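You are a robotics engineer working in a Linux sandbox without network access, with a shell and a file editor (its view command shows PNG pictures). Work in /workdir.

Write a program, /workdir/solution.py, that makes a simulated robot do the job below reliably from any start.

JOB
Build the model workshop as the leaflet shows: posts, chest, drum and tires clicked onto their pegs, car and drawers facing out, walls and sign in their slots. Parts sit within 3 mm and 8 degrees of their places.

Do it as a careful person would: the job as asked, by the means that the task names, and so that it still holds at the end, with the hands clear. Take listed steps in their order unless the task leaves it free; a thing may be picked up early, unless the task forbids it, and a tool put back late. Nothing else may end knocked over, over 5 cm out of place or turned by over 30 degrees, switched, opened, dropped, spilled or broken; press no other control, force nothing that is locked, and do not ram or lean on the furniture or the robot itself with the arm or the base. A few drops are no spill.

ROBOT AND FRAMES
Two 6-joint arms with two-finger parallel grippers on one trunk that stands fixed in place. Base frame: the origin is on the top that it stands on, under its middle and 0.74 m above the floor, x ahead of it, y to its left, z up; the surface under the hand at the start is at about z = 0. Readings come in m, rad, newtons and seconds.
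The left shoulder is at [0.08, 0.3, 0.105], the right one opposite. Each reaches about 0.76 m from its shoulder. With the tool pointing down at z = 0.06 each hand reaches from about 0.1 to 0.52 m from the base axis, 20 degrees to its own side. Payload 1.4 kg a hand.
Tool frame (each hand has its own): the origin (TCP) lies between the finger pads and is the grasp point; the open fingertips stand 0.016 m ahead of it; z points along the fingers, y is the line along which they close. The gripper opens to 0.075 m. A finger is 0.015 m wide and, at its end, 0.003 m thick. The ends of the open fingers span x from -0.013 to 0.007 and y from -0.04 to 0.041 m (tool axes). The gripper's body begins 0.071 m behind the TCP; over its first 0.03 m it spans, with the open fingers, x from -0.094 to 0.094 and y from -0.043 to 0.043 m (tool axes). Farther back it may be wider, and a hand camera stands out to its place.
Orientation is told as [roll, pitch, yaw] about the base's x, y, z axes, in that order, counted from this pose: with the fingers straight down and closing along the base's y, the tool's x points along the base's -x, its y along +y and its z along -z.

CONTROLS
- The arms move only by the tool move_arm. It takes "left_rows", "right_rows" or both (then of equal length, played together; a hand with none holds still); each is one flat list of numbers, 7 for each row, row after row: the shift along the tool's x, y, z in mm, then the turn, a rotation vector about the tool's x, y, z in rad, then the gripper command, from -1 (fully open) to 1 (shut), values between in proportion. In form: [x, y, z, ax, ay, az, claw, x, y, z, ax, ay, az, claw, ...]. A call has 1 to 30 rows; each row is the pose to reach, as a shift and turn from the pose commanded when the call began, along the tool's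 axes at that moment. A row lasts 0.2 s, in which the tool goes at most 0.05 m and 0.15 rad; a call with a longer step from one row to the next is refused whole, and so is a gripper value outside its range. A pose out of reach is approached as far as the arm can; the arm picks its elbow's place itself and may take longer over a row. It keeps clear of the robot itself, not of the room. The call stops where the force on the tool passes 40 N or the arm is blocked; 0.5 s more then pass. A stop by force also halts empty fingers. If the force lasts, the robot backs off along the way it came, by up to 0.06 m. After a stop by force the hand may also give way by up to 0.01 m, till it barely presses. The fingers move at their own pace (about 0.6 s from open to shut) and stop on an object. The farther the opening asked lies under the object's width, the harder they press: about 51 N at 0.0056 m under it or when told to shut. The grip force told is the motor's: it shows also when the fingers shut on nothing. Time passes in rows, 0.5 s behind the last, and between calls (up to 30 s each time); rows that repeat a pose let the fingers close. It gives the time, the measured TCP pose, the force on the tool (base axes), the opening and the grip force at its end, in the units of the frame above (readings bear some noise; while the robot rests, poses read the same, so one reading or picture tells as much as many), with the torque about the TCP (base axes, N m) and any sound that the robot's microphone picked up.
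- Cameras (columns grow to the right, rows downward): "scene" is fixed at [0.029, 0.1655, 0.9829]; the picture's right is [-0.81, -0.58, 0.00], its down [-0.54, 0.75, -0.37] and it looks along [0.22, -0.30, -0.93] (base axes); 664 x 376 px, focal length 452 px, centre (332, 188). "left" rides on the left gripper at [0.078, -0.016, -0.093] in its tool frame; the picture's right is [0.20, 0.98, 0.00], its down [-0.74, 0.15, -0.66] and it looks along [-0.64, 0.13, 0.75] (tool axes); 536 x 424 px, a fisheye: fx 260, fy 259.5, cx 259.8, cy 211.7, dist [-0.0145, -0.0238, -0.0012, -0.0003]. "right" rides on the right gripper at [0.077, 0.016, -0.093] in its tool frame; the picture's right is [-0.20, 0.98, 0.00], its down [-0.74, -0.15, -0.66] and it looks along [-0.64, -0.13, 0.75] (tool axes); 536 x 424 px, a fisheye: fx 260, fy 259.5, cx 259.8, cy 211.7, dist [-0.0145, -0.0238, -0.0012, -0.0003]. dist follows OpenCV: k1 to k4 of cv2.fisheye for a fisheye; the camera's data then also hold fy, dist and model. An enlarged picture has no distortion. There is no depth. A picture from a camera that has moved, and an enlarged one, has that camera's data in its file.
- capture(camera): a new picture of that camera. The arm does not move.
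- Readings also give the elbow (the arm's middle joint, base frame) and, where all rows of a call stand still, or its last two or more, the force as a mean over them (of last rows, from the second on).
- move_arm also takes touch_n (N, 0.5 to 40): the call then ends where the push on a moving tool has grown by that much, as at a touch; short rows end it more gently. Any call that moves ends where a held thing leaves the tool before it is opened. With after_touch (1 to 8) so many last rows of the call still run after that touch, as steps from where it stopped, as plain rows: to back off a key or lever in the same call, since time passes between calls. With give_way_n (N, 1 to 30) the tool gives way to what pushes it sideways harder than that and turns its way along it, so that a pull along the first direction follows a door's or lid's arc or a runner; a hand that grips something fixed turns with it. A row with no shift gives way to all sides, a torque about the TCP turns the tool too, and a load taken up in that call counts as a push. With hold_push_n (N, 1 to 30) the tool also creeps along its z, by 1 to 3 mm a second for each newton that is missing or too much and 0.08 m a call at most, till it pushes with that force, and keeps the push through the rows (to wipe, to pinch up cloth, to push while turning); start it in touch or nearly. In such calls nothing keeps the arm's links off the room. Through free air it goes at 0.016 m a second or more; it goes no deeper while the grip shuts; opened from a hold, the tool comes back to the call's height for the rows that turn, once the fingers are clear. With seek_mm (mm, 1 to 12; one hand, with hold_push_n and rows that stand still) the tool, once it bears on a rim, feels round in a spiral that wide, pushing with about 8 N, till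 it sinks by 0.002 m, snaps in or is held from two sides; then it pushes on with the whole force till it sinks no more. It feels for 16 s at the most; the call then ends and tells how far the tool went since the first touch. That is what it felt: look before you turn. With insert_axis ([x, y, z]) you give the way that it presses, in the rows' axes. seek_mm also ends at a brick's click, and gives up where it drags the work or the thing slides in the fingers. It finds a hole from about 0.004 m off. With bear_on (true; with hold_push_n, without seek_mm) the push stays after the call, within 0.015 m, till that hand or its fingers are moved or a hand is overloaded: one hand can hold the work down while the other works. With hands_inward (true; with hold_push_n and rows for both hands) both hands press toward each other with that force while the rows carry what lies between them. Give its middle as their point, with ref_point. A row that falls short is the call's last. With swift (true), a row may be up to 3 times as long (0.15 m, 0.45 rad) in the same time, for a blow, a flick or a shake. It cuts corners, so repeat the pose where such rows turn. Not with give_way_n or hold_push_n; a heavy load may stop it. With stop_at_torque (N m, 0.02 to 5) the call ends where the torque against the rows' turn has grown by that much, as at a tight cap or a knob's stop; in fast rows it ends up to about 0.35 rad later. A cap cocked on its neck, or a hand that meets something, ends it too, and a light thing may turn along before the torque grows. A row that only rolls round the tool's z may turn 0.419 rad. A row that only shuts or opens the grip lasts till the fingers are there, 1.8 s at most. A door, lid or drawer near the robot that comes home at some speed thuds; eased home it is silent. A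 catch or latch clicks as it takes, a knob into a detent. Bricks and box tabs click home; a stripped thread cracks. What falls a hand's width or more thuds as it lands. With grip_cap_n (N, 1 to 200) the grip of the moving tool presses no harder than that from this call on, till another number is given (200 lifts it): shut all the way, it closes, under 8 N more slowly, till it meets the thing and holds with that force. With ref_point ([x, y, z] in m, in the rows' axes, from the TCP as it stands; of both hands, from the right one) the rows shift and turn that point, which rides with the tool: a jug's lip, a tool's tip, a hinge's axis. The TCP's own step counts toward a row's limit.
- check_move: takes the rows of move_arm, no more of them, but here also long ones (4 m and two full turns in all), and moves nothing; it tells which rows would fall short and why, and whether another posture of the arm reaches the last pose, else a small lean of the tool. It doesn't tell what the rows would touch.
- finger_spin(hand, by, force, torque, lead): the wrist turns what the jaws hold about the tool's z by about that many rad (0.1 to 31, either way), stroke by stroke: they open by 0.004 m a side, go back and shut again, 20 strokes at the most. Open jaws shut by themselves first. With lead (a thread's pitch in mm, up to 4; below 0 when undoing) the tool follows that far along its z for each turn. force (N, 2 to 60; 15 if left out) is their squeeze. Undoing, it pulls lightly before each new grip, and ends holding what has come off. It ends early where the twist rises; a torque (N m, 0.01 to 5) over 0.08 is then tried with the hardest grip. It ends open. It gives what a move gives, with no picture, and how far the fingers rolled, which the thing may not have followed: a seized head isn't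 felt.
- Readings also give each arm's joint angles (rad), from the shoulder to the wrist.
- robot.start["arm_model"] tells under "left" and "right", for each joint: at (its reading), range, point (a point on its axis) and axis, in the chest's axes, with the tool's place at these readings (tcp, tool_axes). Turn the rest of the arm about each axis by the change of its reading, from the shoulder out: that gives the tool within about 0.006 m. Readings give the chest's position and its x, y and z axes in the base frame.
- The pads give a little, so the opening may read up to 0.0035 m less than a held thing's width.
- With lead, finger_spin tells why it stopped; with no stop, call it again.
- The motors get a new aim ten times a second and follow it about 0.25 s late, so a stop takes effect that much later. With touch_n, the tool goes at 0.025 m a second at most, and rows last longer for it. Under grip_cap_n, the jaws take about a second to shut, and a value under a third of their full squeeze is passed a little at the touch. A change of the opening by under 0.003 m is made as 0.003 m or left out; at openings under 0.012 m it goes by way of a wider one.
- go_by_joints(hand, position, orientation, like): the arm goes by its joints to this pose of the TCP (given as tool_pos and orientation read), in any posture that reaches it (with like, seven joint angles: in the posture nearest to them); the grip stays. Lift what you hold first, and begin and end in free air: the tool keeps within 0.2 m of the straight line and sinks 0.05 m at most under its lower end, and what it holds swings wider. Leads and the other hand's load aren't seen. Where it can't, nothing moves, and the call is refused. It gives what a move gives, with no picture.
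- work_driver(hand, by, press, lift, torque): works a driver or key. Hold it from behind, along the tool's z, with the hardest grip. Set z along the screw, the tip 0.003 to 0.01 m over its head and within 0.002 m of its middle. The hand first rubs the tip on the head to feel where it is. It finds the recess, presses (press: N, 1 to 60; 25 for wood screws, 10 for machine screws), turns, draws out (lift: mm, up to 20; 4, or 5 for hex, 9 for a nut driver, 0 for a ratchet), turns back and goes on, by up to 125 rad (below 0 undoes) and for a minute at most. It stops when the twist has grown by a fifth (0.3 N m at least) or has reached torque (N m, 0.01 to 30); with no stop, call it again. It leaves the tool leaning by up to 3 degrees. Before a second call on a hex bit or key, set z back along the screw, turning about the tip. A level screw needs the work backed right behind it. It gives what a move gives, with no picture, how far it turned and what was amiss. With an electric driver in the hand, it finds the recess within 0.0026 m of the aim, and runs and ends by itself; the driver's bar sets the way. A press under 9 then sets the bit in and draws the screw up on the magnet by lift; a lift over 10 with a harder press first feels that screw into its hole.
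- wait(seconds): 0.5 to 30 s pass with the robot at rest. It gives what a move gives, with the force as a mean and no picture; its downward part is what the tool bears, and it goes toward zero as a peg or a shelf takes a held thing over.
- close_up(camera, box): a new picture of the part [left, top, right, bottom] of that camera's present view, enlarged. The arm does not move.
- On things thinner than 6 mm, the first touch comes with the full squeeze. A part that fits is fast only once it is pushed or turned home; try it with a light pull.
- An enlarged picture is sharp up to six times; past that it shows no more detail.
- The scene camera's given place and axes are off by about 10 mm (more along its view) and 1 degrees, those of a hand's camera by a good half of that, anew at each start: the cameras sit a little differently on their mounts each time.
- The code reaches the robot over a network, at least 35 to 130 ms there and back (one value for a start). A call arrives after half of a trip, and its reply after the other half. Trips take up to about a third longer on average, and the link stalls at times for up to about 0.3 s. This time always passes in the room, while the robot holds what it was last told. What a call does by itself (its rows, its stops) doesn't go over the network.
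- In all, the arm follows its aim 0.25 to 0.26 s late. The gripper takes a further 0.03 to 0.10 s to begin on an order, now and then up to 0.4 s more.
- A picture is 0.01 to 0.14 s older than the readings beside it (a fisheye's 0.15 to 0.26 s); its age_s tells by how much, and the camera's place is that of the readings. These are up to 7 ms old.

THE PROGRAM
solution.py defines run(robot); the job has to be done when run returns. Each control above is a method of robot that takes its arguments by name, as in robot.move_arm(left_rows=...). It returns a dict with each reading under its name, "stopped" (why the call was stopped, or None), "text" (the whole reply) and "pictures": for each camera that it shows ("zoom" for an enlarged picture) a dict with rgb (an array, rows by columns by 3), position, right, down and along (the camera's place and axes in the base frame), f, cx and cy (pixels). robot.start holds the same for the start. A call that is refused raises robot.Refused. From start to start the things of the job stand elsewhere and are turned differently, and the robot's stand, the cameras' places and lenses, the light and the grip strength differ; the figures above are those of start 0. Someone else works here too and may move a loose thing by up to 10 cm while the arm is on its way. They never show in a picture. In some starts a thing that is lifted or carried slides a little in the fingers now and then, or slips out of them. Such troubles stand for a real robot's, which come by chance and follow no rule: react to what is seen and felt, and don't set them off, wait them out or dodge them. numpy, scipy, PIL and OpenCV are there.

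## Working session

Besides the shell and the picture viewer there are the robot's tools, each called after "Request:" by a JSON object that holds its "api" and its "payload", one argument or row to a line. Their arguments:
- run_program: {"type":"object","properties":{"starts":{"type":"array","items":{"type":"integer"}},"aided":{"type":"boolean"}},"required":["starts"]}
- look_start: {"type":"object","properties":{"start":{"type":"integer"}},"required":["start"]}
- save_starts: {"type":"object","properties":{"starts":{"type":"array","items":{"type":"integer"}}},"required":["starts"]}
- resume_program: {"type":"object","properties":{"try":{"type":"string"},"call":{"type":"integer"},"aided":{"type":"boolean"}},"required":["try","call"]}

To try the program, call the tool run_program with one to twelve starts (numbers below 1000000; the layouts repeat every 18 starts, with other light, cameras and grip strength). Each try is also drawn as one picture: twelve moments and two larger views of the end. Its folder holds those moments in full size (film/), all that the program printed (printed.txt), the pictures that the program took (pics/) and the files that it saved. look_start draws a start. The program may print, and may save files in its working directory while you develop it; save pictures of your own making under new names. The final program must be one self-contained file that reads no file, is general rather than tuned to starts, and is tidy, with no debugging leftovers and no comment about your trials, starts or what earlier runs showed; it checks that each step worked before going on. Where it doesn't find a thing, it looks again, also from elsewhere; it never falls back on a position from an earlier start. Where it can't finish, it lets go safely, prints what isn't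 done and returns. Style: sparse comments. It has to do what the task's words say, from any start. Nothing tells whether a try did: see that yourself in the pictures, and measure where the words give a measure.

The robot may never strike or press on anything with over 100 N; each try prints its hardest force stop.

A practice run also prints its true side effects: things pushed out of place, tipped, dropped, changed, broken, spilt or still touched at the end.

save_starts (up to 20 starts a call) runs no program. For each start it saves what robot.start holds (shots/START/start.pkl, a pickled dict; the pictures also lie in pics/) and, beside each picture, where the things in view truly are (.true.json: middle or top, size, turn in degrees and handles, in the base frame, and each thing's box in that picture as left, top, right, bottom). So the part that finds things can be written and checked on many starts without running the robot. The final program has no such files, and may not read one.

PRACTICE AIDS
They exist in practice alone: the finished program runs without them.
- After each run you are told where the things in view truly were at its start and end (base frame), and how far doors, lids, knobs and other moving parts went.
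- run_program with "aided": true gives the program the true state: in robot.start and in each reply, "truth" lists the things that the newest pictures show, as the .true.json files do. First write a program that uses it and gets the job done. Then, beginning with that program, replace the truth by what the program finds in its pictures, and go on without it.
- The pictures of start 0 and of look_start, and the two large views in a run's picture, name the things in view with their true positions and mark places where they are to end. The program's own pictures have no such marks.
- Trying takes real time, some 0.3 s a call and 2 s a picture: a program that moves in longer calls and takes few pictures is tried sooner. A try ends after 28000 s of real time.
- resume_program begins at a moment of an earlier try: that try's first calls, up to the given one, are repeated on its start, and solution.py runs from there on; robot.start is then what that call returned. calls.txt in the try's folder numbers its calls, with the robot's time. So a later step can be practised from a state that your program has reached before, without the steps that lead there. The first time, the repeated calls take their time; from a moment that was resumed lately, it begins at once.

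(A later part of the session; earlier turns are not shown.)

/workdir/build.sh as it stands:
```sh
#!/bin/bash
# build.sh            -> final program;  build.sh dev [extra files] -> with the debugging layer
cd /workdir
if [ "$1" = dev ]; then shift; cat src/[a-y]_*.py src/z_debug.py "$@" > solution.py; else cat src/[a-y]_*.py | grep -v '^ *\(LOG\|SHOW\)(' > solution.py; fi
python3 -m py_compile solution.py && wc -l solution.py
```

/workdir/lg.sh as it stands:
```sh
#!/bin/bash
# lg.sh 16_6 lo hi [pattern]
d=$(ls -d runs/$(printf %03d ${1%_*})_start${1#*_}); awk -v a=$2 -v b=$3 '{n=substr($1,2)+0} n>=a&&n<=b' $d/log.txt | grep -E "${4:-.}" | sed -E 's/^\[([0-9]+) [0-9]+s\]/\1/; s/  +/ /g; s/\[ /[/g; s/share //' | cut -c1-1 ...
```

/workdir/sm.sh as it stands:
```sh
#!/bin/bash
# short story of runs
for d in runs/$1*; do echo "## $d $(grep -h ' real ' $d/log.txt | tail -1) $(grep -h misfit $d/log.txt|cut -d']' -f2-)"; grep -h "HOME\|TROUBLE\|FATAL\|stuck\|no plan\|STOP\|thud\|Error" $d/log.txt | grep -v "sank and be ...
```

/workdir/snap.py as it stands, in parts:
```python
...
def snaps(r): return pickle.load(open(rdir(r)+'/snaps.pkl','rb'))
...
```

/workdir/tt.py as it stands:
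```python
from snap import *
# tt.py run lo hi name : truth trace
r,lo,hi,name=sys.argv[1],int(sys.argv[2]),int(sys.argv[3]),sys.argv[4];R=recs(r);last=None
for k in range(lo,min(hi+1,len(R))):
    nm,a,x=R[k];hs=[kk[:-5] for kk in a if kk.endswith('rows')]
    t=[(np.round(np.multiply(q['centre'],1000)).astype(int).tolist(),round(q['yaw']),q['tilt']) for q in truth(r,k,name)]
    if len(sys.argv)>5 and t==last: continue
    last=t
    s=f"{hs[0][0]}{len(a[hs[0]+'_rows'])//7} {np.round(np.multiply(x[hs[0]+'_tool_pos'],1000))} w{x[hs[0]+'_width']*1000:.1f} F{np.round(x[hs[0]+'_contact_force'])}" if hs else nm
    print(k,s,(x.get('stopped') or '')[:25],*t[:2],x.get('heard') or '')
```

```bash
cd /workdir && ./py tt.py 29_92 662 690 "notched" | cut -c1-170; ./lg.sh 29_92 664 683 | cut -c1-150; ./py tt.py 29_99 630 652 "notched" | cut -c1-170;  ./lg.sh 29_99 630 650 | cut -c1-150
```

```text
662 l2 [330. 232.  31.] w14.1 F[-0.  0.  1.]  ([168, 28, 53], -112, 0) ([372, -53, 53], -112, 0) 
663 l5 [330. 231.  31.] w4.2 F[0. 0. 0.]  ([168, 28, 53], -112, 0) ([372, -53, 53], -112, 0) 
664 l6 [331. 231.  68.] w4.2 F[ 0. -0. -1.]  ([168, 28, 53], -112, 0) ([372, -53, 53], -112, 0) 
665 l11 [295.  53. 137.] w4.2 F[-0.  0.  1.]  ([168, 28, 53], -112, 0) ([372, -53, 53], -112, 0) 
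666 close_up  ([168, 28, 53], -112, 0) ([372, -53, 53], -112, 0) 
667 close_up  ([168, 28, 53], -112, 0) ([372, -53, 53], -112, 0) 
668 l3 [296.  52. 128.] w4.2 F[-1.  1.  0.]  ([168, 28, 53], -112, 0) ([372, -53, 53], -112, 0) 
669 l2 [296.  52. 128.] w4.2 F[-1.  1. -1.]  ([168, 28, 53], -112, 0) ([372, -53, 53], -112, 0) 
670 close_up  ([168, 28, 53], -112, 0) ([372, -53, 53], -112, 0) 
671 close_up  ([168, 28, 53], -112, 0) ([372, -53, 53], -112, 0) 
672 l2 [295.  53. 126.] w4.2 F[-1.  1. -2.]  ([168, 28, 53], -112, 0) ([372, -53, 53], -112, 0) 
673 l2 [295.  53. 126.] w4.2 F[-1.  1. -2.]  ([168, 28, 53], -112, 0) ([372, -53, 53], -112, 0) 
674 l2 [295.  53. 128.] w4.2 F[ 1. -2.  0.]  ([168, 28, 53], -112, 0) ([372, -53, 53], -112, 0) 
675 l2 [295.  53. 128.] w4.2 F[-0. -0. -0.]  ([168, 28, 53], -112, 0) ([372, -53, 53], -112, 0) 
676 close_up  ([168, 28, 53], -112, 0) ([372, -53, 53], -112, 0) 
677 close_up  ([168, 28, 53], -112, 0) ([372, -53, 53], -112, 0) 
678 l12 [296.  52. 112.] w4.2 F[ 2. -2.  6.]  ([167, 28, 53], -112, 0) ([374, -53, 53], -112, 3) 
679 close_up  ([167, 28, 53], -112, 0) ([374, -53, 53], -112, 3) 
680 close_up  ([167, 28, 53], -112, 0) ([374, -53, 53], -112, 3) 
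681 l4 [296.  52. 112.] w34.1 F[ 1. -0.  1.]  ([168, 28, 53], -112, 0) ([374, -53, 53], -112, 3) 
682 l5 [295.  53. 138.] w34.1 F[-1.  2. -1.]  ([168, 28, 53], -112, 0) ([374, -53, 53], -112, 3) 
683 l22 [270.  88. 214.] w74.8 F[ 2. -0.  3.]  ([168, 28, 53], -112, 0) ([374, -53, 53], -112, 3) 
684 close_up  ([168, 28, 53], -112, 0) ([374, -53, 53], -112, 3) 
685 close_up  ([168, 28, 53], -112, 0) ([374, -53, 53], -112, 3) 
686 l13 [272.  30. 191.] w74.8 F[-0.  3. -2.]  ([168, 28, 53], -112, 0) ([374, -53, 53], -112, 3) 
687 close_up  ([168, 28, 53], -112, 0) ([374, -53, 53], -112, 3) 
688 close_up  ([168, 28, 53], -112, 0) ([374, -53, 53], -112, 3) 
689 l20 [218. 387. 213.] w74.8 F[-1.  0. -1.]  ([168, 28, 53], -112, 0) ([374, -53, 53], -112, 3) 
690 r16 [222. -42. 151.] w74.6 F[-2. -2. -2.]  ([168, 28, 53], -112, 0) ([374, -53, 53], -112, 3) 
666 gauge sign 0.94 n 179 [-0.36 0.04 -1.65 -0.1 -0.47 0.06] 6
667 slab 0.99 n 200 [-1.19 0.2 1.21 -0.03 0.1 -0.26]
667 miss [0.32 -1.46 26.25 0.3 -0.5 23.15] [-0.43 0.81 0.25] [-0.5 0. 1.3]
670 gauge sign 0.93 n 178 [-0.1 0.05 -0.48 -0.25 -0.3 0.1 ] 1
671 slab 1.00 n 139 [0.01 0.64 1.05 -0.02 0.03 0.02]
671 miss [-0.88 1.22 14.77 -0.88 0.45 14.19] [0.05 0.15 -0.2 ] [-0.6 1.4 -0.7]
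676 gauge sign 0.93 n 179 [-0.02 0.02 -0.13 -0.18 0.03 0.02] 1
677 slab 1.00 n 139 [0.33 0.09 0.22 0.03 0.03 0.11]
677 miss [0.51 0.27 14.08 0.51 0.22 14.08] [0.3 0. -0.01] [-0.1 -0.3 -0.4]
678 light
678 miss [-1.06 -0.1 0.45 -1.08 0.39 -2.14] [0.23 0.67 0.13] [2.5 -2.4 6.3]
679 gauge sign 0.91 n 165 [-0.01 0.03 -0.05 -0.2 0.01 0.12] 1
680 slab 1.00 n 134 [-0.37 0.4 -0.06 -0.03 -0.03 -0.03]
680 eased
680 miss [-1.56 0.26 0.47 -1.57 0.53 -1.92] [0.21 0.62 0.07] [2.5 -2.4 6.3]
680 HOME sign 0
681 opened [-0.3 -0.1 -0.66 0.11 0.14 -0.11] [1. -0.5 1.1]
630 close_up  ([294, -86, 53], 0, 0) ([293, 134, 53], 0, 0) 
631 l3 [239.  40. 136.] w4.0 F[-2.  3. -2.]  ([294, -86, 53], 0, 0) ([293, 134, 53], 0, 0) 
632 l2 [238.  42. 134.] w4.0 F[ 1. -2.  1.]  ([294, -86, 53], 0, 0) ([293, 134, 53], 0, 0) 
633 close_up  ([294, -86, 53], 0, 0) ([293, 134, 53], 0, 0) 
634 close_up  ([294, -86, 53], 0, 0) ([293, 134, 53], 0, 0) 
635 l2 [238.  41. 131.] w4.0 F[ 1. -2.  1.]  ([294, -86, 53], 0, 0) ([293, 134, 53], 0, 0) 
636 l2 [237.  40. 132.] w4.0 F[ 2. -2.  0.]  ([294, -86, 53], 0, 0) ([293, 134, 53], 0, 0) 
637 l2 [238.  41. 132.] w4.0 F[ 0.  0. -0.]  ([294, -86, 53], 0, 0) ([293, 134, 53], 0, 0) 
638 close_up  ([294, -86, 53], 0, 0) ([293, 134, 53], 0, 0) 
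639 close_up  ([294, -86, 53], 0, 0) ([293, 134, 53], 0, 0) 
640 l12 [238.  38. 117.] w4.0 F[ 1. -2.  7.]  ([294, -88, 53], 0, 2) ([293, 134, 53], 0, 0) 
641 close_up  ([294, -88, 53], 0, 2) ([293, 134, 53], 0, 0) 
642 close_up  ([294, -88, 53], 0, 2) ([293, 134, 53], 0, 0) 
643 l3 [238.  41. 117.] w4.0 F[ 1. -2.  7.]  ([294, -86, 53], 0, 0) ([293, 136, 53], 0, 3) 
644 l2 [238.  42. 117.] w4.0 F[-1.  1.  1.]  ([294, -86, 53], 0, 0) ([293, 136, 53], 0, 3) 
645 l2 [238.  42. 118.] w4.0 F[ 1. -2.  3.]  ([294, -86, 53], 0, 1) ([293, 136, 53], 0, 3) 
646 close_up  ([294, -86, 53], 0, 1) ([293, 136, 53], 0, 3) 
647 close_up  ([294, -86, 53], 0, 1) ([293, 136, 53], 0, 3) 
648 l4 [237.  43. 118.] w34.1 F[ 1. -1.  0.]  ([294, -86, 53], 0, 0) ([293, 136, 53], 0, 3) 
649 l5 [238.  43. 145.] w34.1 F[-2.  2. -1.]  ([294, -86, 53], 0, 0) ([293, 136, 53], 0, 3) 
650 l11 [229.  42. 214.] w75.0 F[ 0. -0. -1.]  ([294, -86, 53], 0, 0) ([293, 136, 53], 0, 3) 
651 close_up  ([294, -86, 53], 0, 0) ([293, 136, 53], 0, 3) 
652 close_up  ([294, -86, 53], 0, 0) ([293, 136, 53], 0, 3) 
630 slab 0.96 n 269 [1.33 -0.16 -0.68 -0.03 0.19 0.19]
630 miss [-0.5 -3.21 21.75 -0.53 -2.63 25.14] [0.53 -0.88 0.15] [-2.3 2.7 -1.9]
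633 gauge sign 0.87 n 148 [-0. -0.03 -0. 0.34 -0.33 -0.09] 1
634 slab 0.96 n 273 [-0.16 -0.35 0.05 -0.06 0.02 -0.06]
634 miss [-0.76 0.01 15.85 -0.76 0.32 15.45] [-0.25 0.1 0.08] [1.2 -2.1 1. ]
638 gauge sign 0.90 n 152 [0.03 0. -0.59 0.29 0.01 0.01] 1
639 slab 0.96 n 292 [-0.77 -0.99 -0.05 0.09 -0.01 -0.25]
639 miss [-0.59 0.82 13.94 -0.59 1. 14.4 ] [0.14 -0.12 0.05] [0.3 0.3 -0.4]
640 light
640 miss [2.23 1.75 -1.85 2.21 1.98 1.48] [0.17 -0.87 0.06] [1.3 -1.8 6.9]
641 gauge sign 0.90 n 144 [0.12 -0.05 0.33 0.38 -0.07 0.02] 1
642 slab 0.96 n 289 [0.6 1.19 -0.32 -0.05 0.01 0.17]
642 eased
642 miss [3.28 1.44 -1.89 3.26 0.91 1.52] [0.18 -0.89 -0.14] [1.3 -1.8 6.9]
646 gauge sign 0.89 n 146 [0.28 -0.09 0.64 0.44 -0.13 -0.13] 1
647 slab 0.96 n 284 [-0.64 -0.2 0.44 -0.03 0.09 0.01]
647 eased
647 miss [-0.7 1.15 -2.76 -0.74 0.96 1.53] [0.27 -1.12 -0.05] [0.7 -2.5 2.7]
647 HOME sign 0
648 opened [-1. 0.61 -0.26 0.23 0.12 -0.07] [0.6 -0.7 0.4]
```

```bash
cd /workdir && cat errs.py; for r in 020 021 027 028; do ./py errs.py $r | grep -o "^[0-9_]*\|[a-z]* [-0-9.,]* t[2-9]\b" | tr '\n' ' '; echo; done; ./sm.sh 029 | cut -c1-600 | grep -o "@[0-9]* STOP[^|]*" | cut -c1-70 | sort -k3 | head -30
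```

```text
from snap import *
import glob
NAMES={'lift post':'post','lift deck':'deck','show coupe':'car','tool chest':'chest','tire stack':'tires','oil drum':'drum','long brick wall':'long wall','notched brick wall':'side wall','workshop sign':'sign'}
for d in sorted(sum([glob.glob(f'runs/{a}*') for a in sys.argv[1:]],[])):
    r=d.split('/')[1].replace('start','');
    try: R=recs(r)
    except Exception: continue
    t=R[-1][2].get('truth')
    if not t: continue
    s=[q for q in t if 'floor slab' in q['name'] and 'workshop' in q['name']]
    if not s: print(r,'no slab');continue
    s=s[0];S=pose(about(2,s['yaw']*DEG),s['centre']);out=[]
    for q in t:
        k=[v for n,v in NAMES.items() if n in q['name']]
        if not k or k[0] in('post','chest','tires','drum'): continue
        p=apply(inv(S),np.array(q['centre']))*1000
        e=min([p[:2]-x[:2,3]*1000 for kk,x in STEPS if kk.name==k[0]],key=norm)
        out.append(f"{k[0][:4]} {e[0]:.1f},{e[1]:.1f} t{q['tilt']}")
    print(r,' | '.join(out))
020_48 020_49 020_50 020_51 020_52 020_53 020_54 020_55 020_56 020_57 side 1.3,-0.2 t2 020_58 020_59 
021_60 021_61 021_62 021_63 021_64 021_65 021_66 car 386.9,-29.5 t3 021_67 021_68 021_69 021_70 021_71 
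027_60 027_61 sign 41.6,236.1 t4 027_62 027_63 027_64 027_65 sign -93.9,-72.5 t2 027_66 027_67 side -163.1,-1.5 t5 027_68 side 67.4,-362.1 t5 027_69 027_70 027_71 
028_72 028_73 028_74 028_75 028_76 028_77 028_78 028_79 028_80 028_81 028_82 028_83 
@431 STOP (left hand): the force on the tool changed by as much as was
@300 STOP (left hand): the held thing left the tool; the commanded pos
@439 STOP (right hand): the force on the tool changed by as much as wa
@442 STOP (right hand): the force on the tool changed by as much as wa
@448 STOP (right hand): the force on the tool changed by as much as wa
@453 STOP (right hand): the force on the tool changed by as much as wa
@483 STOP (right hand): the force on the tool changed by as much as wa
@491 STOP (right hand): the force on the tool changed by as much as wa
@504 STOP (right hand): the force on the tool changed by as much as wa
@155 STOP (right hand): the held thing left the tool; the commanded po
@217 STOP (right hand): the held thing left the tool; the commanded po
@454 STOP (right hand): the held thing left the tool; the commanded po
@460 STOP (right hand): the held thing left the tool; the commanded po
```

```bash
cd /workdir && grep -n "MISSED" runs/029_start*/log.txt | cut -c1-100; ./lg.sh 29_89 115 215 "miss\|MISS\|HOME\|light\|rubbed\|sought\|pushed\|witness\|====" | cut -c1-150
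```

```text
runs/029_start84/log.txt:280:[486 840s] MISSED drum 0
runs/029_start85/log.txt:246:[399 694s] MISSED tires 0
runs/029_start86/log.txt:458:[714 1169s] MISSED sign 0
runs/029_start86/log.txt:474:[727 1178s] MISSED sign 1
runs/029_start87/log.txt:467:[761 1216s] MISSED sign 0
runs/029_start88/log.txt:406:[667 1157s] MISSED side wall 0
runs/029_start89/log.txt:70:[155 317s] MISSED post 0
runs/029_start89/log.txt:86:[173 356s] MISSED post 1
runs/029_start89/log.txt:383:[664 1050s] MISSED side wall 0
runs/029_start89/log.txt:408:[711 1104s] MISSED side wall 1
runs/029_start89/log.txt:438:[742 1148s] MISSED side wall 2
runs/029_start90/log.txt:211:[394 714s] MISSED chest 0
runs/029_start90/log.txt:390:[679 1112s] MISSED side wall 0
runs/029_start91/log.txt:240:[402 708s] MISSED tires 0
runs/029_start91/log.txt:468:[745 1211s] MISSED sign 0
runs/029_start91/log.txt:487:[768 1228s] MISSED sign 1
runs/029_start93/log.txt:206:[384 697s] MISSED chest 0
runs/029_start93/log.txt:248:[434 769s] MISSED tires 0
```

```bash
cd /workdir && cat lg.sh; grep -h -A1 "STOP.*force on the tool" runs/029_start*/log.txt | grep down | cut -c1-100; for r in 020 021 027 028 029; do echo $r $(cat runs/${r}_start*/log.txt | grep MISSED | awk '{print $4}' | sort | uniq -c | tr '\n' ' '); done; ./lg.sh 29_85 375 415 | grep -v slab | cut -c1-130;  ./py tt.py 29_85 384 410 "tire stack" | grep -v close_up | cut -c1-140
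```

```text
#!/bin/bash
# lg.sh 16_6 lo hi [pattern]
d=$(ls -d runs/$(printf %03d ${1%_*})_start${1#*_}); awk -v a=$2 -v b=$3 '{n=substr($1,2)+0} n>=a&&n<=b' $d/log.txt | grep -E "${4:-.}" | sed -E 's/^\[([0-9]+) [0-9]+s\]/\1/; s/  +/ /g; s/\[ /[/g; s/share //' | cut -c1-170
[454 794s] down [-0.86 -2.08  2.7  -0.76  0.58  0.18] [-0.2  1.8  2.6]
[492 882s] down [-0.67 -1.07  4.96 -0.28  0.78  0.11] [ 1.7 -0.7  2.4]
[505 889s] down [ 1.12 -0.33  5.38 -0.11  0.58  0.47] [-0.1 -0.1  0.6]
[432 788s] down [ 0.04 -0.51  4.98 -0.27 -0.01 -0.31] [ 2.2 -3.5  0.2]
[449 824s] down [ 0.41 -1.52  2.58 -0.55  0.18  0.38] [-0.2  2.6  2. ]
[443 786s] down [0.11 1.   2.19 0.35 0.18 0.05] [ 0.9 -0.7  0.5]
[440 839s] down [-0.98 -0.83  4.77 -0.59  0.84  0.61] [1.8 0.6 0.6]
[484 857s] down [-0.07  0.73  3.58  0.45 -0.25  0.03] [ 0.8 -1.   0.3]
020 1 chest 3 drum 13 long 22 post 3 side 5 sign 1 tires
021
027 4 car 6 chest 1 drum 8 post 18 side 6 sign 1 tires
028 3 chest 7 drum 2 long 5 post 3 side 5 sign 7 tires
029 2 chest 1 drum 2 post 5 side 5 sign 3 tires
375 pushed 14 False [2. 3.2 14.3]
376 SOUND snap
376 pushed 22 True [-0.4 1.2 22.2]
377 HOME chest 0
378 opened [-0.01 0.08 -2.77 -0.17 0.46 -0.35] [-3.1 -1.3 -1.2]
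379 ==== tires right seat 0.1 (0, 30) (0, 30) tilt 0
381 look tires 0.64 n 205 [-0.96 -2.1 -1.82 0.06 0.62 3.24]
387 shut 12.7 [-0.24 0.17 -0.74 -0.08 0.09 0.24]
390 miss [0.64 -0.78 29.13 0.64 -0.78 29.13] [0.57 0.02 0.12] [-0.1 1.3 0.5]
392 gauge tires 0.93 n 239 [0.12 -0.16 -0.97 0.24 -0.38 -0.24] 2
393 miss [-1.3 0.6 12.29 -1.3 0.6 12.29] [0.42 0.16 0.25] [2.2 3. 0.6]
396 gauge tires 0.93 n 241 [0.13 -0.06 -0.05 -0.11 0. -0.14] 1
397 miss [0.37 -0.34 9.7 0.37 -0.34 9.7 ] [0.04 -0.16 0.16] [-2.4 -2. -0.5]
398 light
398 miss [0.72 -0.22 5.08 0.72 -0.22 5.08] [-0.25 -0.27 0.04] [0.7 1.3 5.5]
399 rubbed
399 miss [1.15 -0.37 4.99 1.15 -0.37 4.99] [-0.37 -0.14 0.03] [1.4 2. 7.2]
399 MISSED tires 0
401 gauge tires 0.93 n 237 [-0.07 0.41 -0.04 -0.01 -0.02 0.03] 1
402 miss [0.78 1.35 9.3 0.78 1.35 9.3 ] [-0.26 -0.18 -0.16] [0.4 -0.6 -0.3]
404 gauge tires 0.93 n 238 [0.07 -0.17 -0.38 0.08 -0.01 -0.15] 1
405 miss [0.68 -0.1 12.41 0.68 -0.1 12.41] [-0.06 0.08 0.18] [-0.9 -0.3 -0.5]
408 gauge tires 0.93 n 239 [-0.14 -0.02 0.23 0.02 0.05 -0.14] 1
409 miss [-0.4 0.06 9.96 -0.4 0.06 9.96] [-0.01 0.08 0.18] [-0.5 0.1 1.9]
410 light
410 miss [-0.28 0.9 -0.74 -0.28 0.9 -0.74] [0.1 0.01 0.07] [-1.1 -1.2 5.9]
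410 miss [-0.28 0.9 -0.74 -0.28 0.9 -0.74] [0.1 0.01 0.07] [-1.1 -1.2 5.9]
410 miss [-0.28 0.9 -0.74 -0.28 0.9 -0.74] [0.1 0.01 0.07] [-1.1 -1.2 5.9]
413 gauge tires 0.92 n 238 [0.13 -0.15 0.06 0.03 0.08 -0.09] 1
414 eased
414 miss [-0.65 0.26 -0.37 -0.65 0.26 -0.37] [0.09 -0.18 0.18] [-2.3 -1.9 3.5]
415 pushed 14 False [0.6 2. 14.4]
384 r5 [ 472. -262.   31.] w28.1 F[1. 1. 0.]  ([471, -266, 13], -4, 0) 
385 r2 [ 473. -262.   28.] w28.1 F[-0.  0.  0.]  ([471, -266, 13], -4, 0) 
386 r2 [ 472. -262.   26.] w28.1 F[-0.  0.  1.]  ([471, -266, 13], -4, 0) 
387 r5 [ 472. -261.   26.] w12.7 F[0. 0. 0.]  ([471, -266, 13], -3, 0) 
388 r7 [ 472. -262.   66.] w12.7 F[ 0.  0. -1.]  ([472, -266, 53], -3, 0) 
389 r12 [296. -74.  73.] w12.7 F[-0.  1.  0.]  ([299, -87, 60], 6, 0) 
391 r4 [298. -73.  55.] w18.1 F[2. 3. 1.]  ([300, -85, 42], 6, 0) 
394 r2 [298. -75.  53.] w18.1 F[-1. -1. -0.]  ([299, -86, 40], 6, 0) 
395 r2 [297. -74.  52.] w18.1 F[-2. -2. -0.]  ([299, -86, 40], 6, 1) 
398 r12 [298. -75.  48.] w18.1 F[1. 1. 6.]  ([299, -87, 36], 6, 1) 
399 r29 [297. -75.  48.] w18.1 F[1. 2. 7.]  ([300, -88, 36], 6, 1) 
400 r3 [299. -74.  52.] w18.1 F[ 0. -1. -0.]  ([301, -87, 39], 6, 1) 
403 r2 [297. -74.  55.] w18.1 F[-1. -0. -0.]  ([300, -86, 42], 6, 1) 
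406 r2 [296. -73.  54.] w18.1 F[0. 1. 1.]  ([299, -86, 42], 6, 1) 
407 r2 [297. -73.  52.] w18.1 F[-0.  0.  2.]  ([300, -85, 40], 6, 1) 
410 r12 [298. -73.  42.] w18.1 F[-1. -1.  6.]  ([300, -85, 30], 6, 1) 
```

```bash
cd /workdir && cat res.py; ls exp; cat exp/drop.py; cat t82.py | head -30
```

```text
# res.py 20_53 631 [extra code] : dev build that restores the job's state of that picture
import sys,pickle,base64,os
from snap import snaps
s=snaps(sys.argv[1])[int(sys.argv[2])]
open('/tmp/resume.py','w').write(f'''
import base64 as _b
_S=_pk.loads(_b.b64decode({base64.b64encode(pickle.dumps(s))!r}))
def _restore(job):
    s=_S;K={{k.name:k for k in (SLAB,POST,DRUM,TIRES,CHEST,DECK,CAR,LONG_WALL,SIDE_WALL,SIGN)}}
    for a,x in zip(job.arms,s['arms']): a.__dict__.update({{k:v for k,v in x.items() if k not in('reading','width')}})
    job.rack=s['rack'];job.fixed=furniture(job.rack);job.slab=Thing(SLAB,s['slab'],False)
    for name,local,parent,astray,seat in s['things']:
        t=job.slab if name=='slab' else Thing(K[name],local,astray);t.seat=None if seat is None else next(x for k,x in STEPS if np.allclose(x,seat,atol=2e-3))
        if parent: t.parent=job.slab if parent=='slab' else job.arms[HANDS.index(parent)]
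        if parent in HANDS: t.parent.held=t
        job.things.append(t)
    _after(job)
    return True
def _after(job): pass
Job.take_stock=_restore
_run0=_run
def _run(robot):
    P={{h:robot.capture(camera=h)['pictures'][h] for h in HANDS}};robot.start=dict(robot.wait(seconds=0.5),pictures=P);robot._all[0]=('start',{{}},_strip(robot.start));_run0(robot)
''')
os.system('./build.sh dev /tmp/resume.py '+' '.join(sys.argv[3:]))
base.py
drop.py
e1.py
e2.py
e3.py
e4.py
e5.py
kin.py
longonly.py
view.py
x1.py
x2.py
x3.py
x4.py
x5.py
_call=Arm.call;_D={}
def _dropcall(s,rows,**o):
    if not _D:
        g=np.random.default_rng(int(abs(s.robot.start['left_tool_pos'][0]+s.robot.start['right_tool_pos'][1]*7)*1e5)+int(s.robot.start['pictures']['scene']['rgb'].sum()))
        _D.update(g=g,todo=[[LONG_WALL,SIDE_WALL,SIDE_WALL][g.integers(3)],SIGN],skip=g.integers(2))
    t=s.held
    if t and t.kind in _D['todo'] and len(rows)>=12 and not o and s.cell.open_steps()[0][0] is t.kind and t.parent is s and t.share==1:
        if not(t.kind is SIDE_WALL and _D['skip'] and len(s.cell.open_steps())>2):
            _D['todo'].remove(t.kind);k=int(_D['g'].integers(5,11));rows=[list(r) for r in rows[:k+2]];rows+=[list(rows[-1]) for _ in range(5)]
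            for r in rows[k:k+3]: r[6]=0.65
            LOG('DROPPING',t.kind.name,k)
    return _call(s,rows,**o)
Arm.call=_dropcall
from snap import *
for d in sorted(glob.glob('runs/01[2-9]*')+glob.glob('runs/020*')+glob.glob('runs/027*')):
    r=d.split('/')[1].replace('start','')
    if not glob.glob(d+'/log.txt'): continue
    for l in open(d+'/log.txt'):
        if 'slipped out' in l:
            n=int(l[1:].split()[0]);R=recs(r);nm,a,x=R[n];h=[k[:-5] for k in a if k.endswith('rows')][0]
            if not x.get('stopped') and r.startswith('027'): continue
            g=max(k for k in range(n) if 'grip_cap_n' in R[k][1])
            p0=np.array(R[g][2][h+'_tool_pos']);p=np.array(x[h+'_tool_pos'])
            print(r,n,l.split('TROUBLE the')[1][:10],'calls',n-g,'t %.1f'%(x['clock']-R[g][2]['clock']),'moved',((p-p0)*1000).round(),(x.get('stopped') or '')[:17],'/',len(a[h+'_rows'])//7)
```

```bash
cd /workdir && cat src/g_cell.py src/h_plan.py
```

```text
# ---------------------------------------------------------------- the table and what is on it

PARK = np.array([-0.5, -0.5, 1.85, 1.35, 1.57, 0])
STANDS = [Block(46, 46, (0, 55)), Block((-300, 32), 32, (0, 1200))]
STANDS += [Block((10, 118), (y - 55, y + 55), (0, 135)) for y in (-300, 300)]
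STANDS += [Block((18, 102), (y - 106, y + 106), (0, 14)) for y in (-300, 300)]
WALL_TOP, DECK_FLOOR, RACK_TOP, SLOT_FLOOR = 0.0965, 0.0087, 0.0165, 0.007
RACKED = (LONG_WALL, SIDE_WALL, SIDE_WALL, SIGN)
RACK_SLOTS = [shift(0, -0.045 * k, RACK_TOP if k < 3 else SLOT_FLOOR) for k in range(4)]
PEGS = np.array([(-81, 2), (5, 2), (82, 0), (52, -44), (52, 48), (72, 48)]) * MM
FINGER_SHAPE = Shape([Solid(FINGER[FINGER[:, 2] >= -8 * MM] / MM), Solid(FINGER[FINGER[:, 2] <= -8 * MM] / MM)])
BODY_SHAPE = Shape([box((-96, 8), 64, (-90, -58))])


def hand_shapes(T, width, grow):
    out = shift(0, width / 2, 0)
    return [(FINGER_SHAPE, T @ out, grow), (FINGER_SHAPE, T @ MIRROR @ out, grow), (BODY_SHAPE, T, grow)]


def hand_screens(view, grow=1.5 * MM):
    """The parts of its own hand that hide things from the view."""
    return hand_shapes(view.T @ inv(view.arm.mount), view.width, grow)


def furniture(W):
    """The rack, the leaflet stands and the other kit's mat, which stand together; W is the long wall's place."""
    leaflet, backs = W @ shift(0.146, 0, 0) @ turn(EY * 29 * DEG), W @ shift(0.152, 0, 0) @ turn(EY * 8 * DEG)
    return [Block(71, (-158, 23), (0, 16), W), Block((0, 200), (-620, -188), (0, 310), leaflet),
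            Block((0, 200), (-172, 700), (0, 275), backs), Block((0, 200), (-1100, -630), (0, 275), backs),
            Block((-170, 150), (72, 700), (0, 42), W)]


class Thing:
    """A part. It lies on the table, or rides on its parent: the slab or an arm. Astray, it has to be looked for."""

    def __init__(self, kind, T=None, astray=True):
        self.kind, self.local, self.astray = kind, T, astray
        self.parent = self.seat = None
        self.shunned, self.share = np.zeros(kind.costs.shape), 1
        self.mishaps, self.suspect = 0, False

    @property
    def T(self):
        return self.local if self.parent is None else self.parent.T @ self.local

    def put(self, T, parent=None):
        self.parent, self.local = parent, T if parent is None else inv(parent.T) @ T

    @property
    def middle(self):
        return apply(self.T, self.kind.shape.centre)

    def shun(self, index, cost):
        """Makes a grasp that failed less welcome."""
        self.shunned[index[0], np.arange(index[1] - 2, index[1] + 3) % len(LEANS)] += cost

    def blocks(self, T=None):
        T = self.T if T is None else T
        return [Block(*b.extents, T, self) for b in self.kind.blocks]


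class Cell:
    def __init__(self, robot):
        self.robot, self.rng = robot, np.random.default_rng(1)
        self.arms = [Arm(self, hand) for hand in HANDS]
        self.calibration = Calibration(self.arms)
        self.things, self.slab, self.rack = [], None, None
        self.clicked = self.watching = False
        self.fixed = [Block(1000, 1000, (0, 85), owner="unknown"), Block((470, 1000), 1000, (0, 280), owner="unknown")]

    def hear(self, reply):
        for arm in self.arms:
            arm.read(reply)
        self.clicked |= any(sound in str(reply.get("heard")) for sound in ("snap", "click"))
        for arm in self.arms:
            if arm.held and arm.width < 1.5 * MM:
                thing, arm.held = arm.held, None
                thing.put(self.grounded(thing.kind, thing.T))
                self.lose(thing, "slipped out of the hand")

    def lose(self, thing, how="is not where it was"):
        thing.astray, thing.seat, thing.suspect = True, None, False
        raise Trouble(f"the {thing.kind.name} {how}")

    def distrust(self, place):
        """After an unforeseen touch, the slab and the loose parts around the place have to be looked at again."""
        for thing in self.things:
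            if thing.parent is None and thing.kind not in PLATES and not thing.astray:
                thing.astray = norm(thing.middle - place) < 0.08 + thing.kind.shape.radius

    def other(self, arm):
        return self.arms[arm is self.arms[0]]

    def scenery(self, *without):
        things = [t for t in self.things if t not in without and t.local is not None]
        return STANDS + self.fixed + [b for t in things for b in t.blocks()]

    def blocks(self, arm):
        strays = [Block(1000, 1000, (0, 32), owner="unknown")] * any(t.astray for t in self.things)
        return self.scenery(arm.held) + self.other(arm).blocks() + strays

    def level(self, P, kind=None):
        """The height of what bears a thing at these places."""
        z = np.zeros(np.shape(P)[:-1])
        floors = [(self.rack, (-145, 135), (-650, 37), TABLE), (self.slab.T, 120, 80, SLAB_TOP),
                  (self.rack, 71, (-158, 23), RACK_TOP)]
        floors += [(self.rack @ slot, 71, 11, SLOT_FLOOR) for slot in RACK_SLOTS if kind in PLATES]
        decks = [t for t in self.things if t.kind is DECK and not t.astray and t.parent not in self.arms]
        floors += [(t.T, 25, 58, t.T[2, 3] + DECK_FLOOR) for t in decks if kind is not DECK]
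        for T, x, y, top in floors:
            z = np.where(Block(x, y, 500, T).gap(P) < 0, top, z)
        return z

    def grounded(self, kind, T):
        middle = apply(T, kind.shape.centre)
        return kind.resting(kind.levelled(T), middle, self.level(middle, kind))

    def even(self, P, size, kind):
        return np.ptp(self.level(np.asarray(P)[..., None, :] + ring(size, 0, n=8), kind), axis=-1) == 0

    def free_spots(self, thing, blocks, count=12):
        """Resting poses at well-spread free places on the table and the slab."""
        kind, size = thing.kind, min(thing.kind.shape.radius, 0.05)
        if kind in WALLS:
            slots = [self.rack @ slot @ flip for slot in RACK_SLOTS[:3] for flip in LONG_WALL.turns]
            return np.array([T for T in slots if all(b.gap(T[:3, 3] + 0.04 * EZ) > 0.015 for b in blocks)])
        P = np.array(list(itertools.product(np.arange(0.16, 0.48, 0.01), np.arange(-0.42, 0.25, 0.01), [0])))
        P[:, 2] = self.level(P, kind)
        on_slab = apply(inv(self.slab.T), P)[:, :2]
        roomy = (np.abs(on_slab) < np.array([0.104, 0.066]) - size).all(1) & (P[:, 2] == SLAB_TOP)
        roomy &= (cdist(on_slab, PEGS).min(1) > size + 4 * MM) & (size < 0.03)
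        P = P[np.where(P[:, 2] > TABLE, roomy, self.even(P, size + 4 * MM, kind))]
        room = np.min([np.where(b.hi[2] > P[:, 2] + 3 * MM, b.gap(P + 0.01 * EZ), 1) for b in blocks], 0) - size
        P, merit = P[room > 0.012], np.minimum(room[room > 0.012], 0.07)
        ups = (thing.T @ kind.turns)[:, 2, :3]
        rests = [R for R in kind.rests if R is UPRIGHT or (ups @ R[2]).max() > 0.9 or thing.T[2, 2] < -0.5]
        poses = [np.zeros((0, 4, 4))]
        for _ in range(min(count, len(P))):
            p = P[merit.argmax()]
            merit = np.minimum(merit, 0.5 * norm(P - p))
            for R in rests if p[2] < SLAB_TOP else [UPRIGHT]:
                T = kind.resting(about(2, np.arange(0, 360, 15) * DEG) @ R, p, p[2])
                higher = [b for b in blocks if b.hi[2] > p[2] + 3 * MM]
                poses.append(T[least_gap(apply_all(T, kind.skin), np.zeros(len(kind.skin)), higher, -1) > 0.012])
        return np.concatenate(poses)

    def park(self, arm):
        if np.abs(arm.q - PARK - arm.offsets).max() > 0.1:
            arm.travel(PARK + arm.offsets)


# ---------------------------------------------------------------- planning grasps

CLEAR = 4.5 * MM
BACK_OFF = shift(0, 0, -0.05)
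CARRY_COST = 2.0


class Move:
    """One carry, to the seat, a free spot or the other hand: the part's pose and the grasp at both ends."""

    def __init__(self, arm, start, index, goal, end, cost, release=None):
        self.arm, self.start, self.index, self.goal, self.end, self.cost = arm, start, index, goal, end, cost
        self.release = index if release is None else release


def rise_of(kind, T):
    """How far a part is lifted straight up from these poses."""
    return np.maximum(0.045 - T[..., 2, 3] - (T[..., 2, :3] @ kind.shape.points.T).min(-1), kind.rise)


def drawn_up(T, height):
    """The tool's poses, moved up along the faces of its pads."""
    across = T[..., :3, 1]
    return pose(p=unit(EZ - across * across[..., 2:]) * np.asarray(height)[..., None]) @ T


def grasp_costs(arm, kind, poses, blocks, steep=0.5):
    """For each pose of a part and each of its grasps, how awkward it is to come down on it."""
    tools = poses[:, None, None] @ kind.grasps
    tilt = np.arccos(np.clip(-tools[..., 2, 2], -1, 1))
    roll = np.abs(np.arcsin(np.clip(tools[..., 2, 1], -1, 1)))
    cost = kind.costs + steep * (tilt / 0.8) ** 2 + (roll / 0.2) ** 2
    cost[(tilt > 1.1) | (roll > (1 if kind in PLATES else 0.3))] = np.inf
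    rises = rise_of(kind, poses)
    for width in set(kind.widths):
        at = np.argwhere(np.isfinite(cost) & (kind.widths == width)[:, None])
        Q = arm.inverse(drawn_up(tools[tuple(at.T)], np.outer([0, 0.4, 1], rises[at[:, 0]])))
        room, gap = arm.room(Q).min(0), np.full(len(at), FAR)
        for level in Q:
            ok = np.flatnonzero((room > 0.03) & (gap > 2 * MM))
            for i in np.split(ok, range(500, len(ok), 500)) if len(ok) else ():
                gap[i] = np.minimum(gap[i], arm.gaps(level[i], width + 2 * CLEAR, blocks=blocks))
        extra = 2 * ramp(room, 0.16, 0.03) ** 2 + 3 * ramp(gap, 9 * MM, 2 * MM) ** 2
        cost[tuple(at.T)] += np.where((room > 0.03) & (gap > 2 * MM), extra, np.inf)
    return cost


@functools.cache
def hands_apart(kind):
    """The gap between the hands, for each grasp of the left and each of the right."""
    G = kind.grasps[np.isfinite(kind.costs)]
    left, right = (hand_balls(hand, 0.025, 4) for hand in HANDS)
    P = apply_all(G, right[:, :3]).reshape(-1, 3)
    return np.array([((cdist(apply(g, left[:, :3]), P) - left[:, 3:]).min(0).reshape(len(G), -1) - right[:, 3]).min(1)
                     for g in G])


class Planner:
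    """Finds the cheapest way to bring a part to its seat."""

    def __init__(self, cell, thing, seat, blocks):
        self.cell, self.arms, self.thing, self.kind, self.blocks = cell, cell.arms, thing, thing.kind, blocks
        self.seats = seat @ self.kind.turns
        steep = 6 if self.kind in PEGGED else 2
        self.puts = [grasp_costs(arm, self.kind, self.seats, blocks, steep) for arm in self.arms]

    def next_move(self, blocks_now=None):
        """With blocks_now, the part is only to be put where it can be reached later."""
        thing, kind = self.thing, self.kind
        if thing.parent in self.arms:
            self.starts, self.takes = thing.T[None], np.full((2, 1) + kind.costs.shape, np.inf)
            self.takes[self.arms.index(thing.parent), 0][thing.parent.index] = 0
        else:
            self.starts = thing.T @ kind.turns
            underside = apply(thing.T, kind.shape.points)[:, 2].min()
            blocks = [b.sunk(6 * MM) if b.hi[2] < underside + 4 * MM else b for b in blocks_now or self.blocks]
            self.takes = [grasp_costs(arm, kind, self.starts, blocks) + thing.shunned for arm in self.arms]
        if np.min(self.takes) == np.inf:
            return None
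        moves = [] if blocks_now or thing.suspect else [self.cheapest(self.seats, self.puts, "seat")]
        for way in (self.by_spot, self.by_hand)[:1 if blocks_now else 2]:
            if all(m is None or m.cost > CARRY_COST + 0.5 for m in moves):
                moves.append(way())
        return min(filter(None, moves), key=lambda m: m.cost, default=None)

    def cheapest(self, goals, puts, end, leans=None):
        totals = np.array([t.min(0) + p.min(0) for t, p in zip(self.takes, puts)])
        a, i, j = np.unravel_index(totals.argmin(), totals.shape)
        if totals[a, i, j] == np.inf:
            return None
        arm, grasp = self.arms[a], self.kind.grasps[i, j]
        Q = arm.inverse(self.starts @ grasp)
        s = (self.takes[a][:, i, j] + 0.05 * arm.effort(Q)).argmin()
        g = (puts[a][:, i, j] + 0.05 * np.abs(arm.inverse(goals @ grasp) - Q[s]).max(1)).argmin()
        lean = 0 if leans is None else leans[a][g, i, j]
        return Move(arm, self.starts[s], (i, j), goals[g], end, totals[a, i, j], (i, (j + lean) % len(LEANS)))

    def by_spot(self):
        """By way of free spots, where the part may be let go a little aslant, to drop onto its base."""
        spots = self.cell.free_spots(self.thing, self.blocks)
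        if not len(spots):
            return None
        holds = [grasp_costs(arm, self.kind, spots, self.blocks) for arm in self.arms]
        slants = np.array([0, -1, 1, -2, 2, -3, 3] if self.kind.shape.radius < 0.03 else [0])
        eased = [np.array([np.roll(h, -k, 2) + 0.25 * k * k for k in slants]) for h in holds]
        leans, eased = [slants[e.argmin(0)] for e in eased], [e.min(0) for e in eased]
        to_go = np.full((len(spots), 1, 1), np.inf)
        for _ in range(3):
            onward = [h + np.minimum(p.min(0), (e + to_go).min(0)) for h, p, e in zip(holds, self.puts, eased)]
            to_go = CARRY_COST + np.min(onward, (0, 2, 3))[:, None, None]
        if self.thing.parent in self.arms:
            to_go = np.minimum(to_go, 100)
        return self.cheapest(spots, [e + to_go for e in eased], "spot", leans)

    def by_hand(self):
        """From hand to hand, once or twice."""
        kind, rng, n = self.kind, self.cell.rng, 1500
        if kind not in PLATES:
            return None
        usable = np.isfinite(kind.costs)
        index, G = np.argwhere(usable), kind.grasps[usable]
        R = about(1, rng.uniform(-0.9, 0.1, n)) @ about(0, rng.uniform(-0.6, 0.6, n)) @ about(2, rng.uniform(0, 6.3, n))
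        air = pose(R, rng.uniform([0.25, -0.2, 0.08], [0.46, 0.15, 0.26], (n, 3)))
        air = air[least_gap(apply_all(air, kind.skin), np.zeros(len(kind.skin)), self.blocks, TABLE) > 0.02]
        rooms = [arm.room(arm.inverse(air[:, None] @ G)) for arm in self.arms]
        meets = np.float32(rooms[0].T > 0.12) @ np.float32(rooms[1] > 0.12)
        apart, hold = hands_apart(kind), 0.3 * kind.costs[usable]
        step = 1.5 * CARRY_COST + 4 * ramp(apart, 0.06, 0.025) ** 2 + 3 / (meets + 1) + hold + hold[:, None]
        step[(apart < 0.025) | (meets < 1)] = np.inf
        for _ in range(40):
            steps, puts = (step, step.T), [p.min(0)[usable] for p in self.puts]
            onward = [np.minimum(puts[a], (steps[a] + puts[1 - a]).min(1)) for a in (0, 1)]
            totals = np.array([self.takes[a].min(0)[usable][:, None] + steps[a] + onward[1 - a] for a in (0, 1)])
            a, g, h = np.unravel_index(totals.argmin(), totals.shape)
            if totals[a, g, h] == np.inf:
                return None
            pair = (h, g) if a else (g, h)
            room = np.minimum(rooms[0][:, pair[0]], rooms[1][:, pair[1]])
            for k in np.argsort(-room)[:min(25, (room > 0.12).sum())]:
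                if self.can_meet(air[k] @ G[list(pair)]):
                    start = self.starts[self.takes[a][(slice(None), *index[g])].argmin()]
                    return Move(self.arms[a], start, tuple(index[g]), air[k], "hand", totals[a, g, h], tuple(index[h]))
            step[pair] = np.inf
        return None

    def can_meet(self, tools):
        Q = [arm.inverse(np.array([T, T @ BACK_OFF])) for arm, T in zip(self.arms, tools)]
        return all(arm.room(q).min() > 0.05
                   and arm.gaps(q, 0.025, blocks=self.blocks + other.blocks(p[0], 0.025)).min() > 0.012
                   for arm, other, q, p in zip(self.arms, self.arms[::-1], Q, Q[::-1]))
```

```bash
cd /workdir && ./lg.sh 29_84 495 530 | cut -c1-120; ./py -c "
from snap import *
print([k for k in snaps('29_84') if 490<k<525])"; sed -n 1,152p src/a_geom.py
```

```text
497 gauge drum 0.83 n 135 [-0.02 -0.33 0.27 0.13 0.04 -0.05] 1
498 slab 0.94 n 764 [0.82 -0.56 -0.35 -0.04 -0.05 -0.06]
498 miss [-0.93 0.11 9.69 -0.93 0.11 9.69] [0.15 0.14 0.05] [0. 0.7 0.1]
501 gauge drum 0.82 n 134 [0.03 0.25 -0.23 -0.13 0.06 0.06] 1
502 slab 0.94 n 769 [-0.25 0.02 0.34 0. -0.03 0. ]
502 miss [0.43 0.2 9.02 0.43 0.2 9.02] [-0.07 -0.04 -0.07] [2.2 2.3 -0.3]
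503 light
503 miss [0.3 -0.33 0.92 0.3 -0.33 0.92] [-0.07 -0.04 -0.07] [2.7 2.3 6.9]
503 miss [0.3 -0.33 0.92 0.3 -0.33 0.92] [-0.07 -0.04 -0.07] [2.7 2.3 6.9]
503 miss [0.3 -0.33 0.92 0.3 -0.33 0.92] [-0.07 -0.04 -0.07] [2.7 2.3 6.9]
505 gauge drum 0.82 n 133 [-0.21 -0.28 -0.09 0.31 0.04 -0.03] 1
506 slab 0.94 n 687 [-0.07 0.55 -1.08 0.03 -0.03 0.04]
506 eased
506 miss [0.67 0.15 2.02 0.67 0.15 2.02] [0.21 -0.1 -0.07] [-2.2 -1.8 2.9]
507 pushed 14 False [1. 3. 14.9]
508 SOUND snap
508 pushed 22 True [-0.6 3.5 21.8]
509 HOME drum 1
510 opened [0.11 0.67 -2.36 -0.23 0.05 0.18] [-1.8 -1.7 1. ]
514 slab 1.00 n 992 [0.29 0.48 1.69 -0.06 -0.02 -0.07]
515 look car 0.75 n 643 [0.29 0.03 -0.04 1.18 -0.46 0.02]
515 inspected car 0.3 1.3 [0. 0.29 -0.04 0.56 1.13 0.02]
515 ==== long wall left seat 0.4 (0, 27) (0, 27) tilt 18
517 look long wall 0.81 n 462 [1.09 2.11 -2.1 -0.97 -0.88 -0.27]
521 shut 4.2 [-0.01 0.24 -0.11 -0.2 0.13 -0.2 ]
524 gauge long wall 0.91 n 448 [2.46 0.04 4.32 -0.15 -0.37 0.36] 15
525 slab 0.83 n 338 [0.13 1.63 -0.44 -0.05 -0.01 0.15]
525 miss [-3.12 1.56 37.89 -3.13 0.44 36.76] [-0.19 0.33 -0.32] [-0.6 0.5 0.4]
[492, 493, 497, 498, 501, 502, 505, 506, 514, 515, 517, 524]
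"""Builds the model workshop with two arms, guided by the hand cameras."""
import copy
import functools
import itertools

import cv2
import numpy as np
from numpy.linalg import inv
from scipy.ndimage import gaussian_filter1d
from scipy.optimize import least_squares
from scipy.spatial import ConvexHull
from scipy.spatial.distance import cdist

MM = 0.001
DEG = np.pi / 180
EX, EY, EZ = np.eye(3)
HANDS = ("left", "right")


class Trouble(Exception):
    """A step did not work out."""


# ---------------------------------------------------------------- geometry

def rot(v):
    return cv2.Rodrigues(np.asarray(v, float))[0]


def rotvec(R):
    w = 0.5 * np.array([R[2, 1] - R[1, 2], R[0, 2] - R[2, 0], R[1, 0] - R[0, 1]])
    s, c = np.linalg.norm(w), 0.5 * (R[0, 0] + R[1, 1] + R[2, 2] - 1)
    if s < 1e-4 and c < 0:
        return cv2.Rodrigues(np.ascontiguousarray(R[:3, :3]))[0].ravel()
    return w if s < 1e-9 else w * (np.arctan2(s, c) / s)


def about(axis, a):
    """Rotations about a base axis, for an angle or an array of them."""
    i, j = (axis + 1) % 3, (axis + 2) % 3
    R = np.zeros(np.shape(a) + (3, 3))
    R[..., axis, axis] = 1
    R[..., i, i] = R[..., j, j] = np.cos(a)
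    R[..., i, j], R[..., j, i] = -np.sin(a), np.sin(a)
    return R


def pose(R=np.eye(3), p=(0, 0, 0)):
    T = np.zeros(np.broadcast_shapes(np.shape(R)[:-2], np.shape(p)[:-1]) + (4, 4))
    T[..., :3, :3], T[..., :3, 3], T[..., 3, 3] = R, p, 1
    return T


def shift(x, y, z):
    return pose(p=(x, y, z))


def turn(v):
    return pose(rot(v))


def apply(T, P):
    return np.asarray(P) @ T[:3, :3].T + T[:3, 3]


def apply_all(T, P):
    return P @ np.swapaxes(T[..., :3, :3], -1, -2) + T[..., None, :3, 3]


def nudge(T, d):
    """T shifted by d[:3] and turned about its origin by d[3:], in the outer axes."""
    return pose(rot(d[3:]) @ T[:3, :3], T[:3, 3] + d[:3])


def delta(A, B):
    """The nudge that takes A to B."""
    return np.r_[B[:3, 3] - A[:3, 3], rotvec(B[:3, :3] @ A[:3, :3].T)]


def lifted(T, h):
    return shift(0, 0, h) @ T


def norm(v):
    return np.linalg.norm(v, axis=-1)


def unit(v):
    v = np.asarray(v, float)
    return v / np.maximum(norm(v), 1e-12)[..., None]


def swing(a, b):
    """The least rotation that takes direction a to direction b."""
    w = np.cross(unit(a), unit(b))
    return rot(unit(w) * np.arctan2(norm(w), unit(a) @ unit(b)))


def heading(v):
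    return np.arctan2(v[1], v[0])


def wrap(a, period=2 * np.pi):
    return (a + period / 2) % period - period / 2


def ramp(x, lo, hi):
    return np.clip((x - lo) / (hi - lo), 0, 1)


class Solid:
    """A convex piece, given by its corners in mm."""

    def __init__(self, corners, colour=None):
        self.colour = colour
        pts = np.asarray(corners, float) * MM
        hull = ConvexHull(pts)
        self.points = pts[hull.vertices]
        self.centre = self.points.mean(0)
        self.radius = norm(self.points - self.centre).max()
        _, first, face = np.unique(np.round(hull.equations, 5) + 0.0, axis=0, return_index=True, return_inverse=True)
        face = face.ravel()
        self.n, self.d = hull.equations[first, :3], hull.equations[first, 3]
        ends, sides = [], []
        for i, (tri, near) in enumerate(zip(hull.simplices, hull.neighbors)):
            for k, j in enumerate(near):
                if j > i and face[i] != face[j]:
                    ends.append(pts[np.delete(tri, k)])
                    sides.append((face[i], face[j]))
        self.ends, self.sides = np.array(ends), np.array(sides)
        self.sharp = (self.n[self.sides[:, 0]] * self.n[self.sides[:, 1]]).sum(1) < 0.5

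    def entry(self, eye, D, grow=0.0):
        """Where the rays eye + t D go in; inf for those that miss."""
        slope = D @ self.n.T
        t = -(self.n @ eye + self.d - grow) / np.where(np.abs(slope) < 1e-12, 1e-12, slope)
        near = np.where(slope < 0, t, -np.inf).max(1)
        far = np.where(slope >= 0, t, np.inf).min(1)
        return np.where((near < far) & (far > 0), near, np.inf)

    def gap(self, P):
        return (P @ self.n.T + self.d).max(-1)


def span(v):
    return (-v, v) if np.isscalar(v) else v


def box(x, y, z, colour=None):
    return Solid(list(itertools.product(span(x), span(y), span(z))), colour)
```

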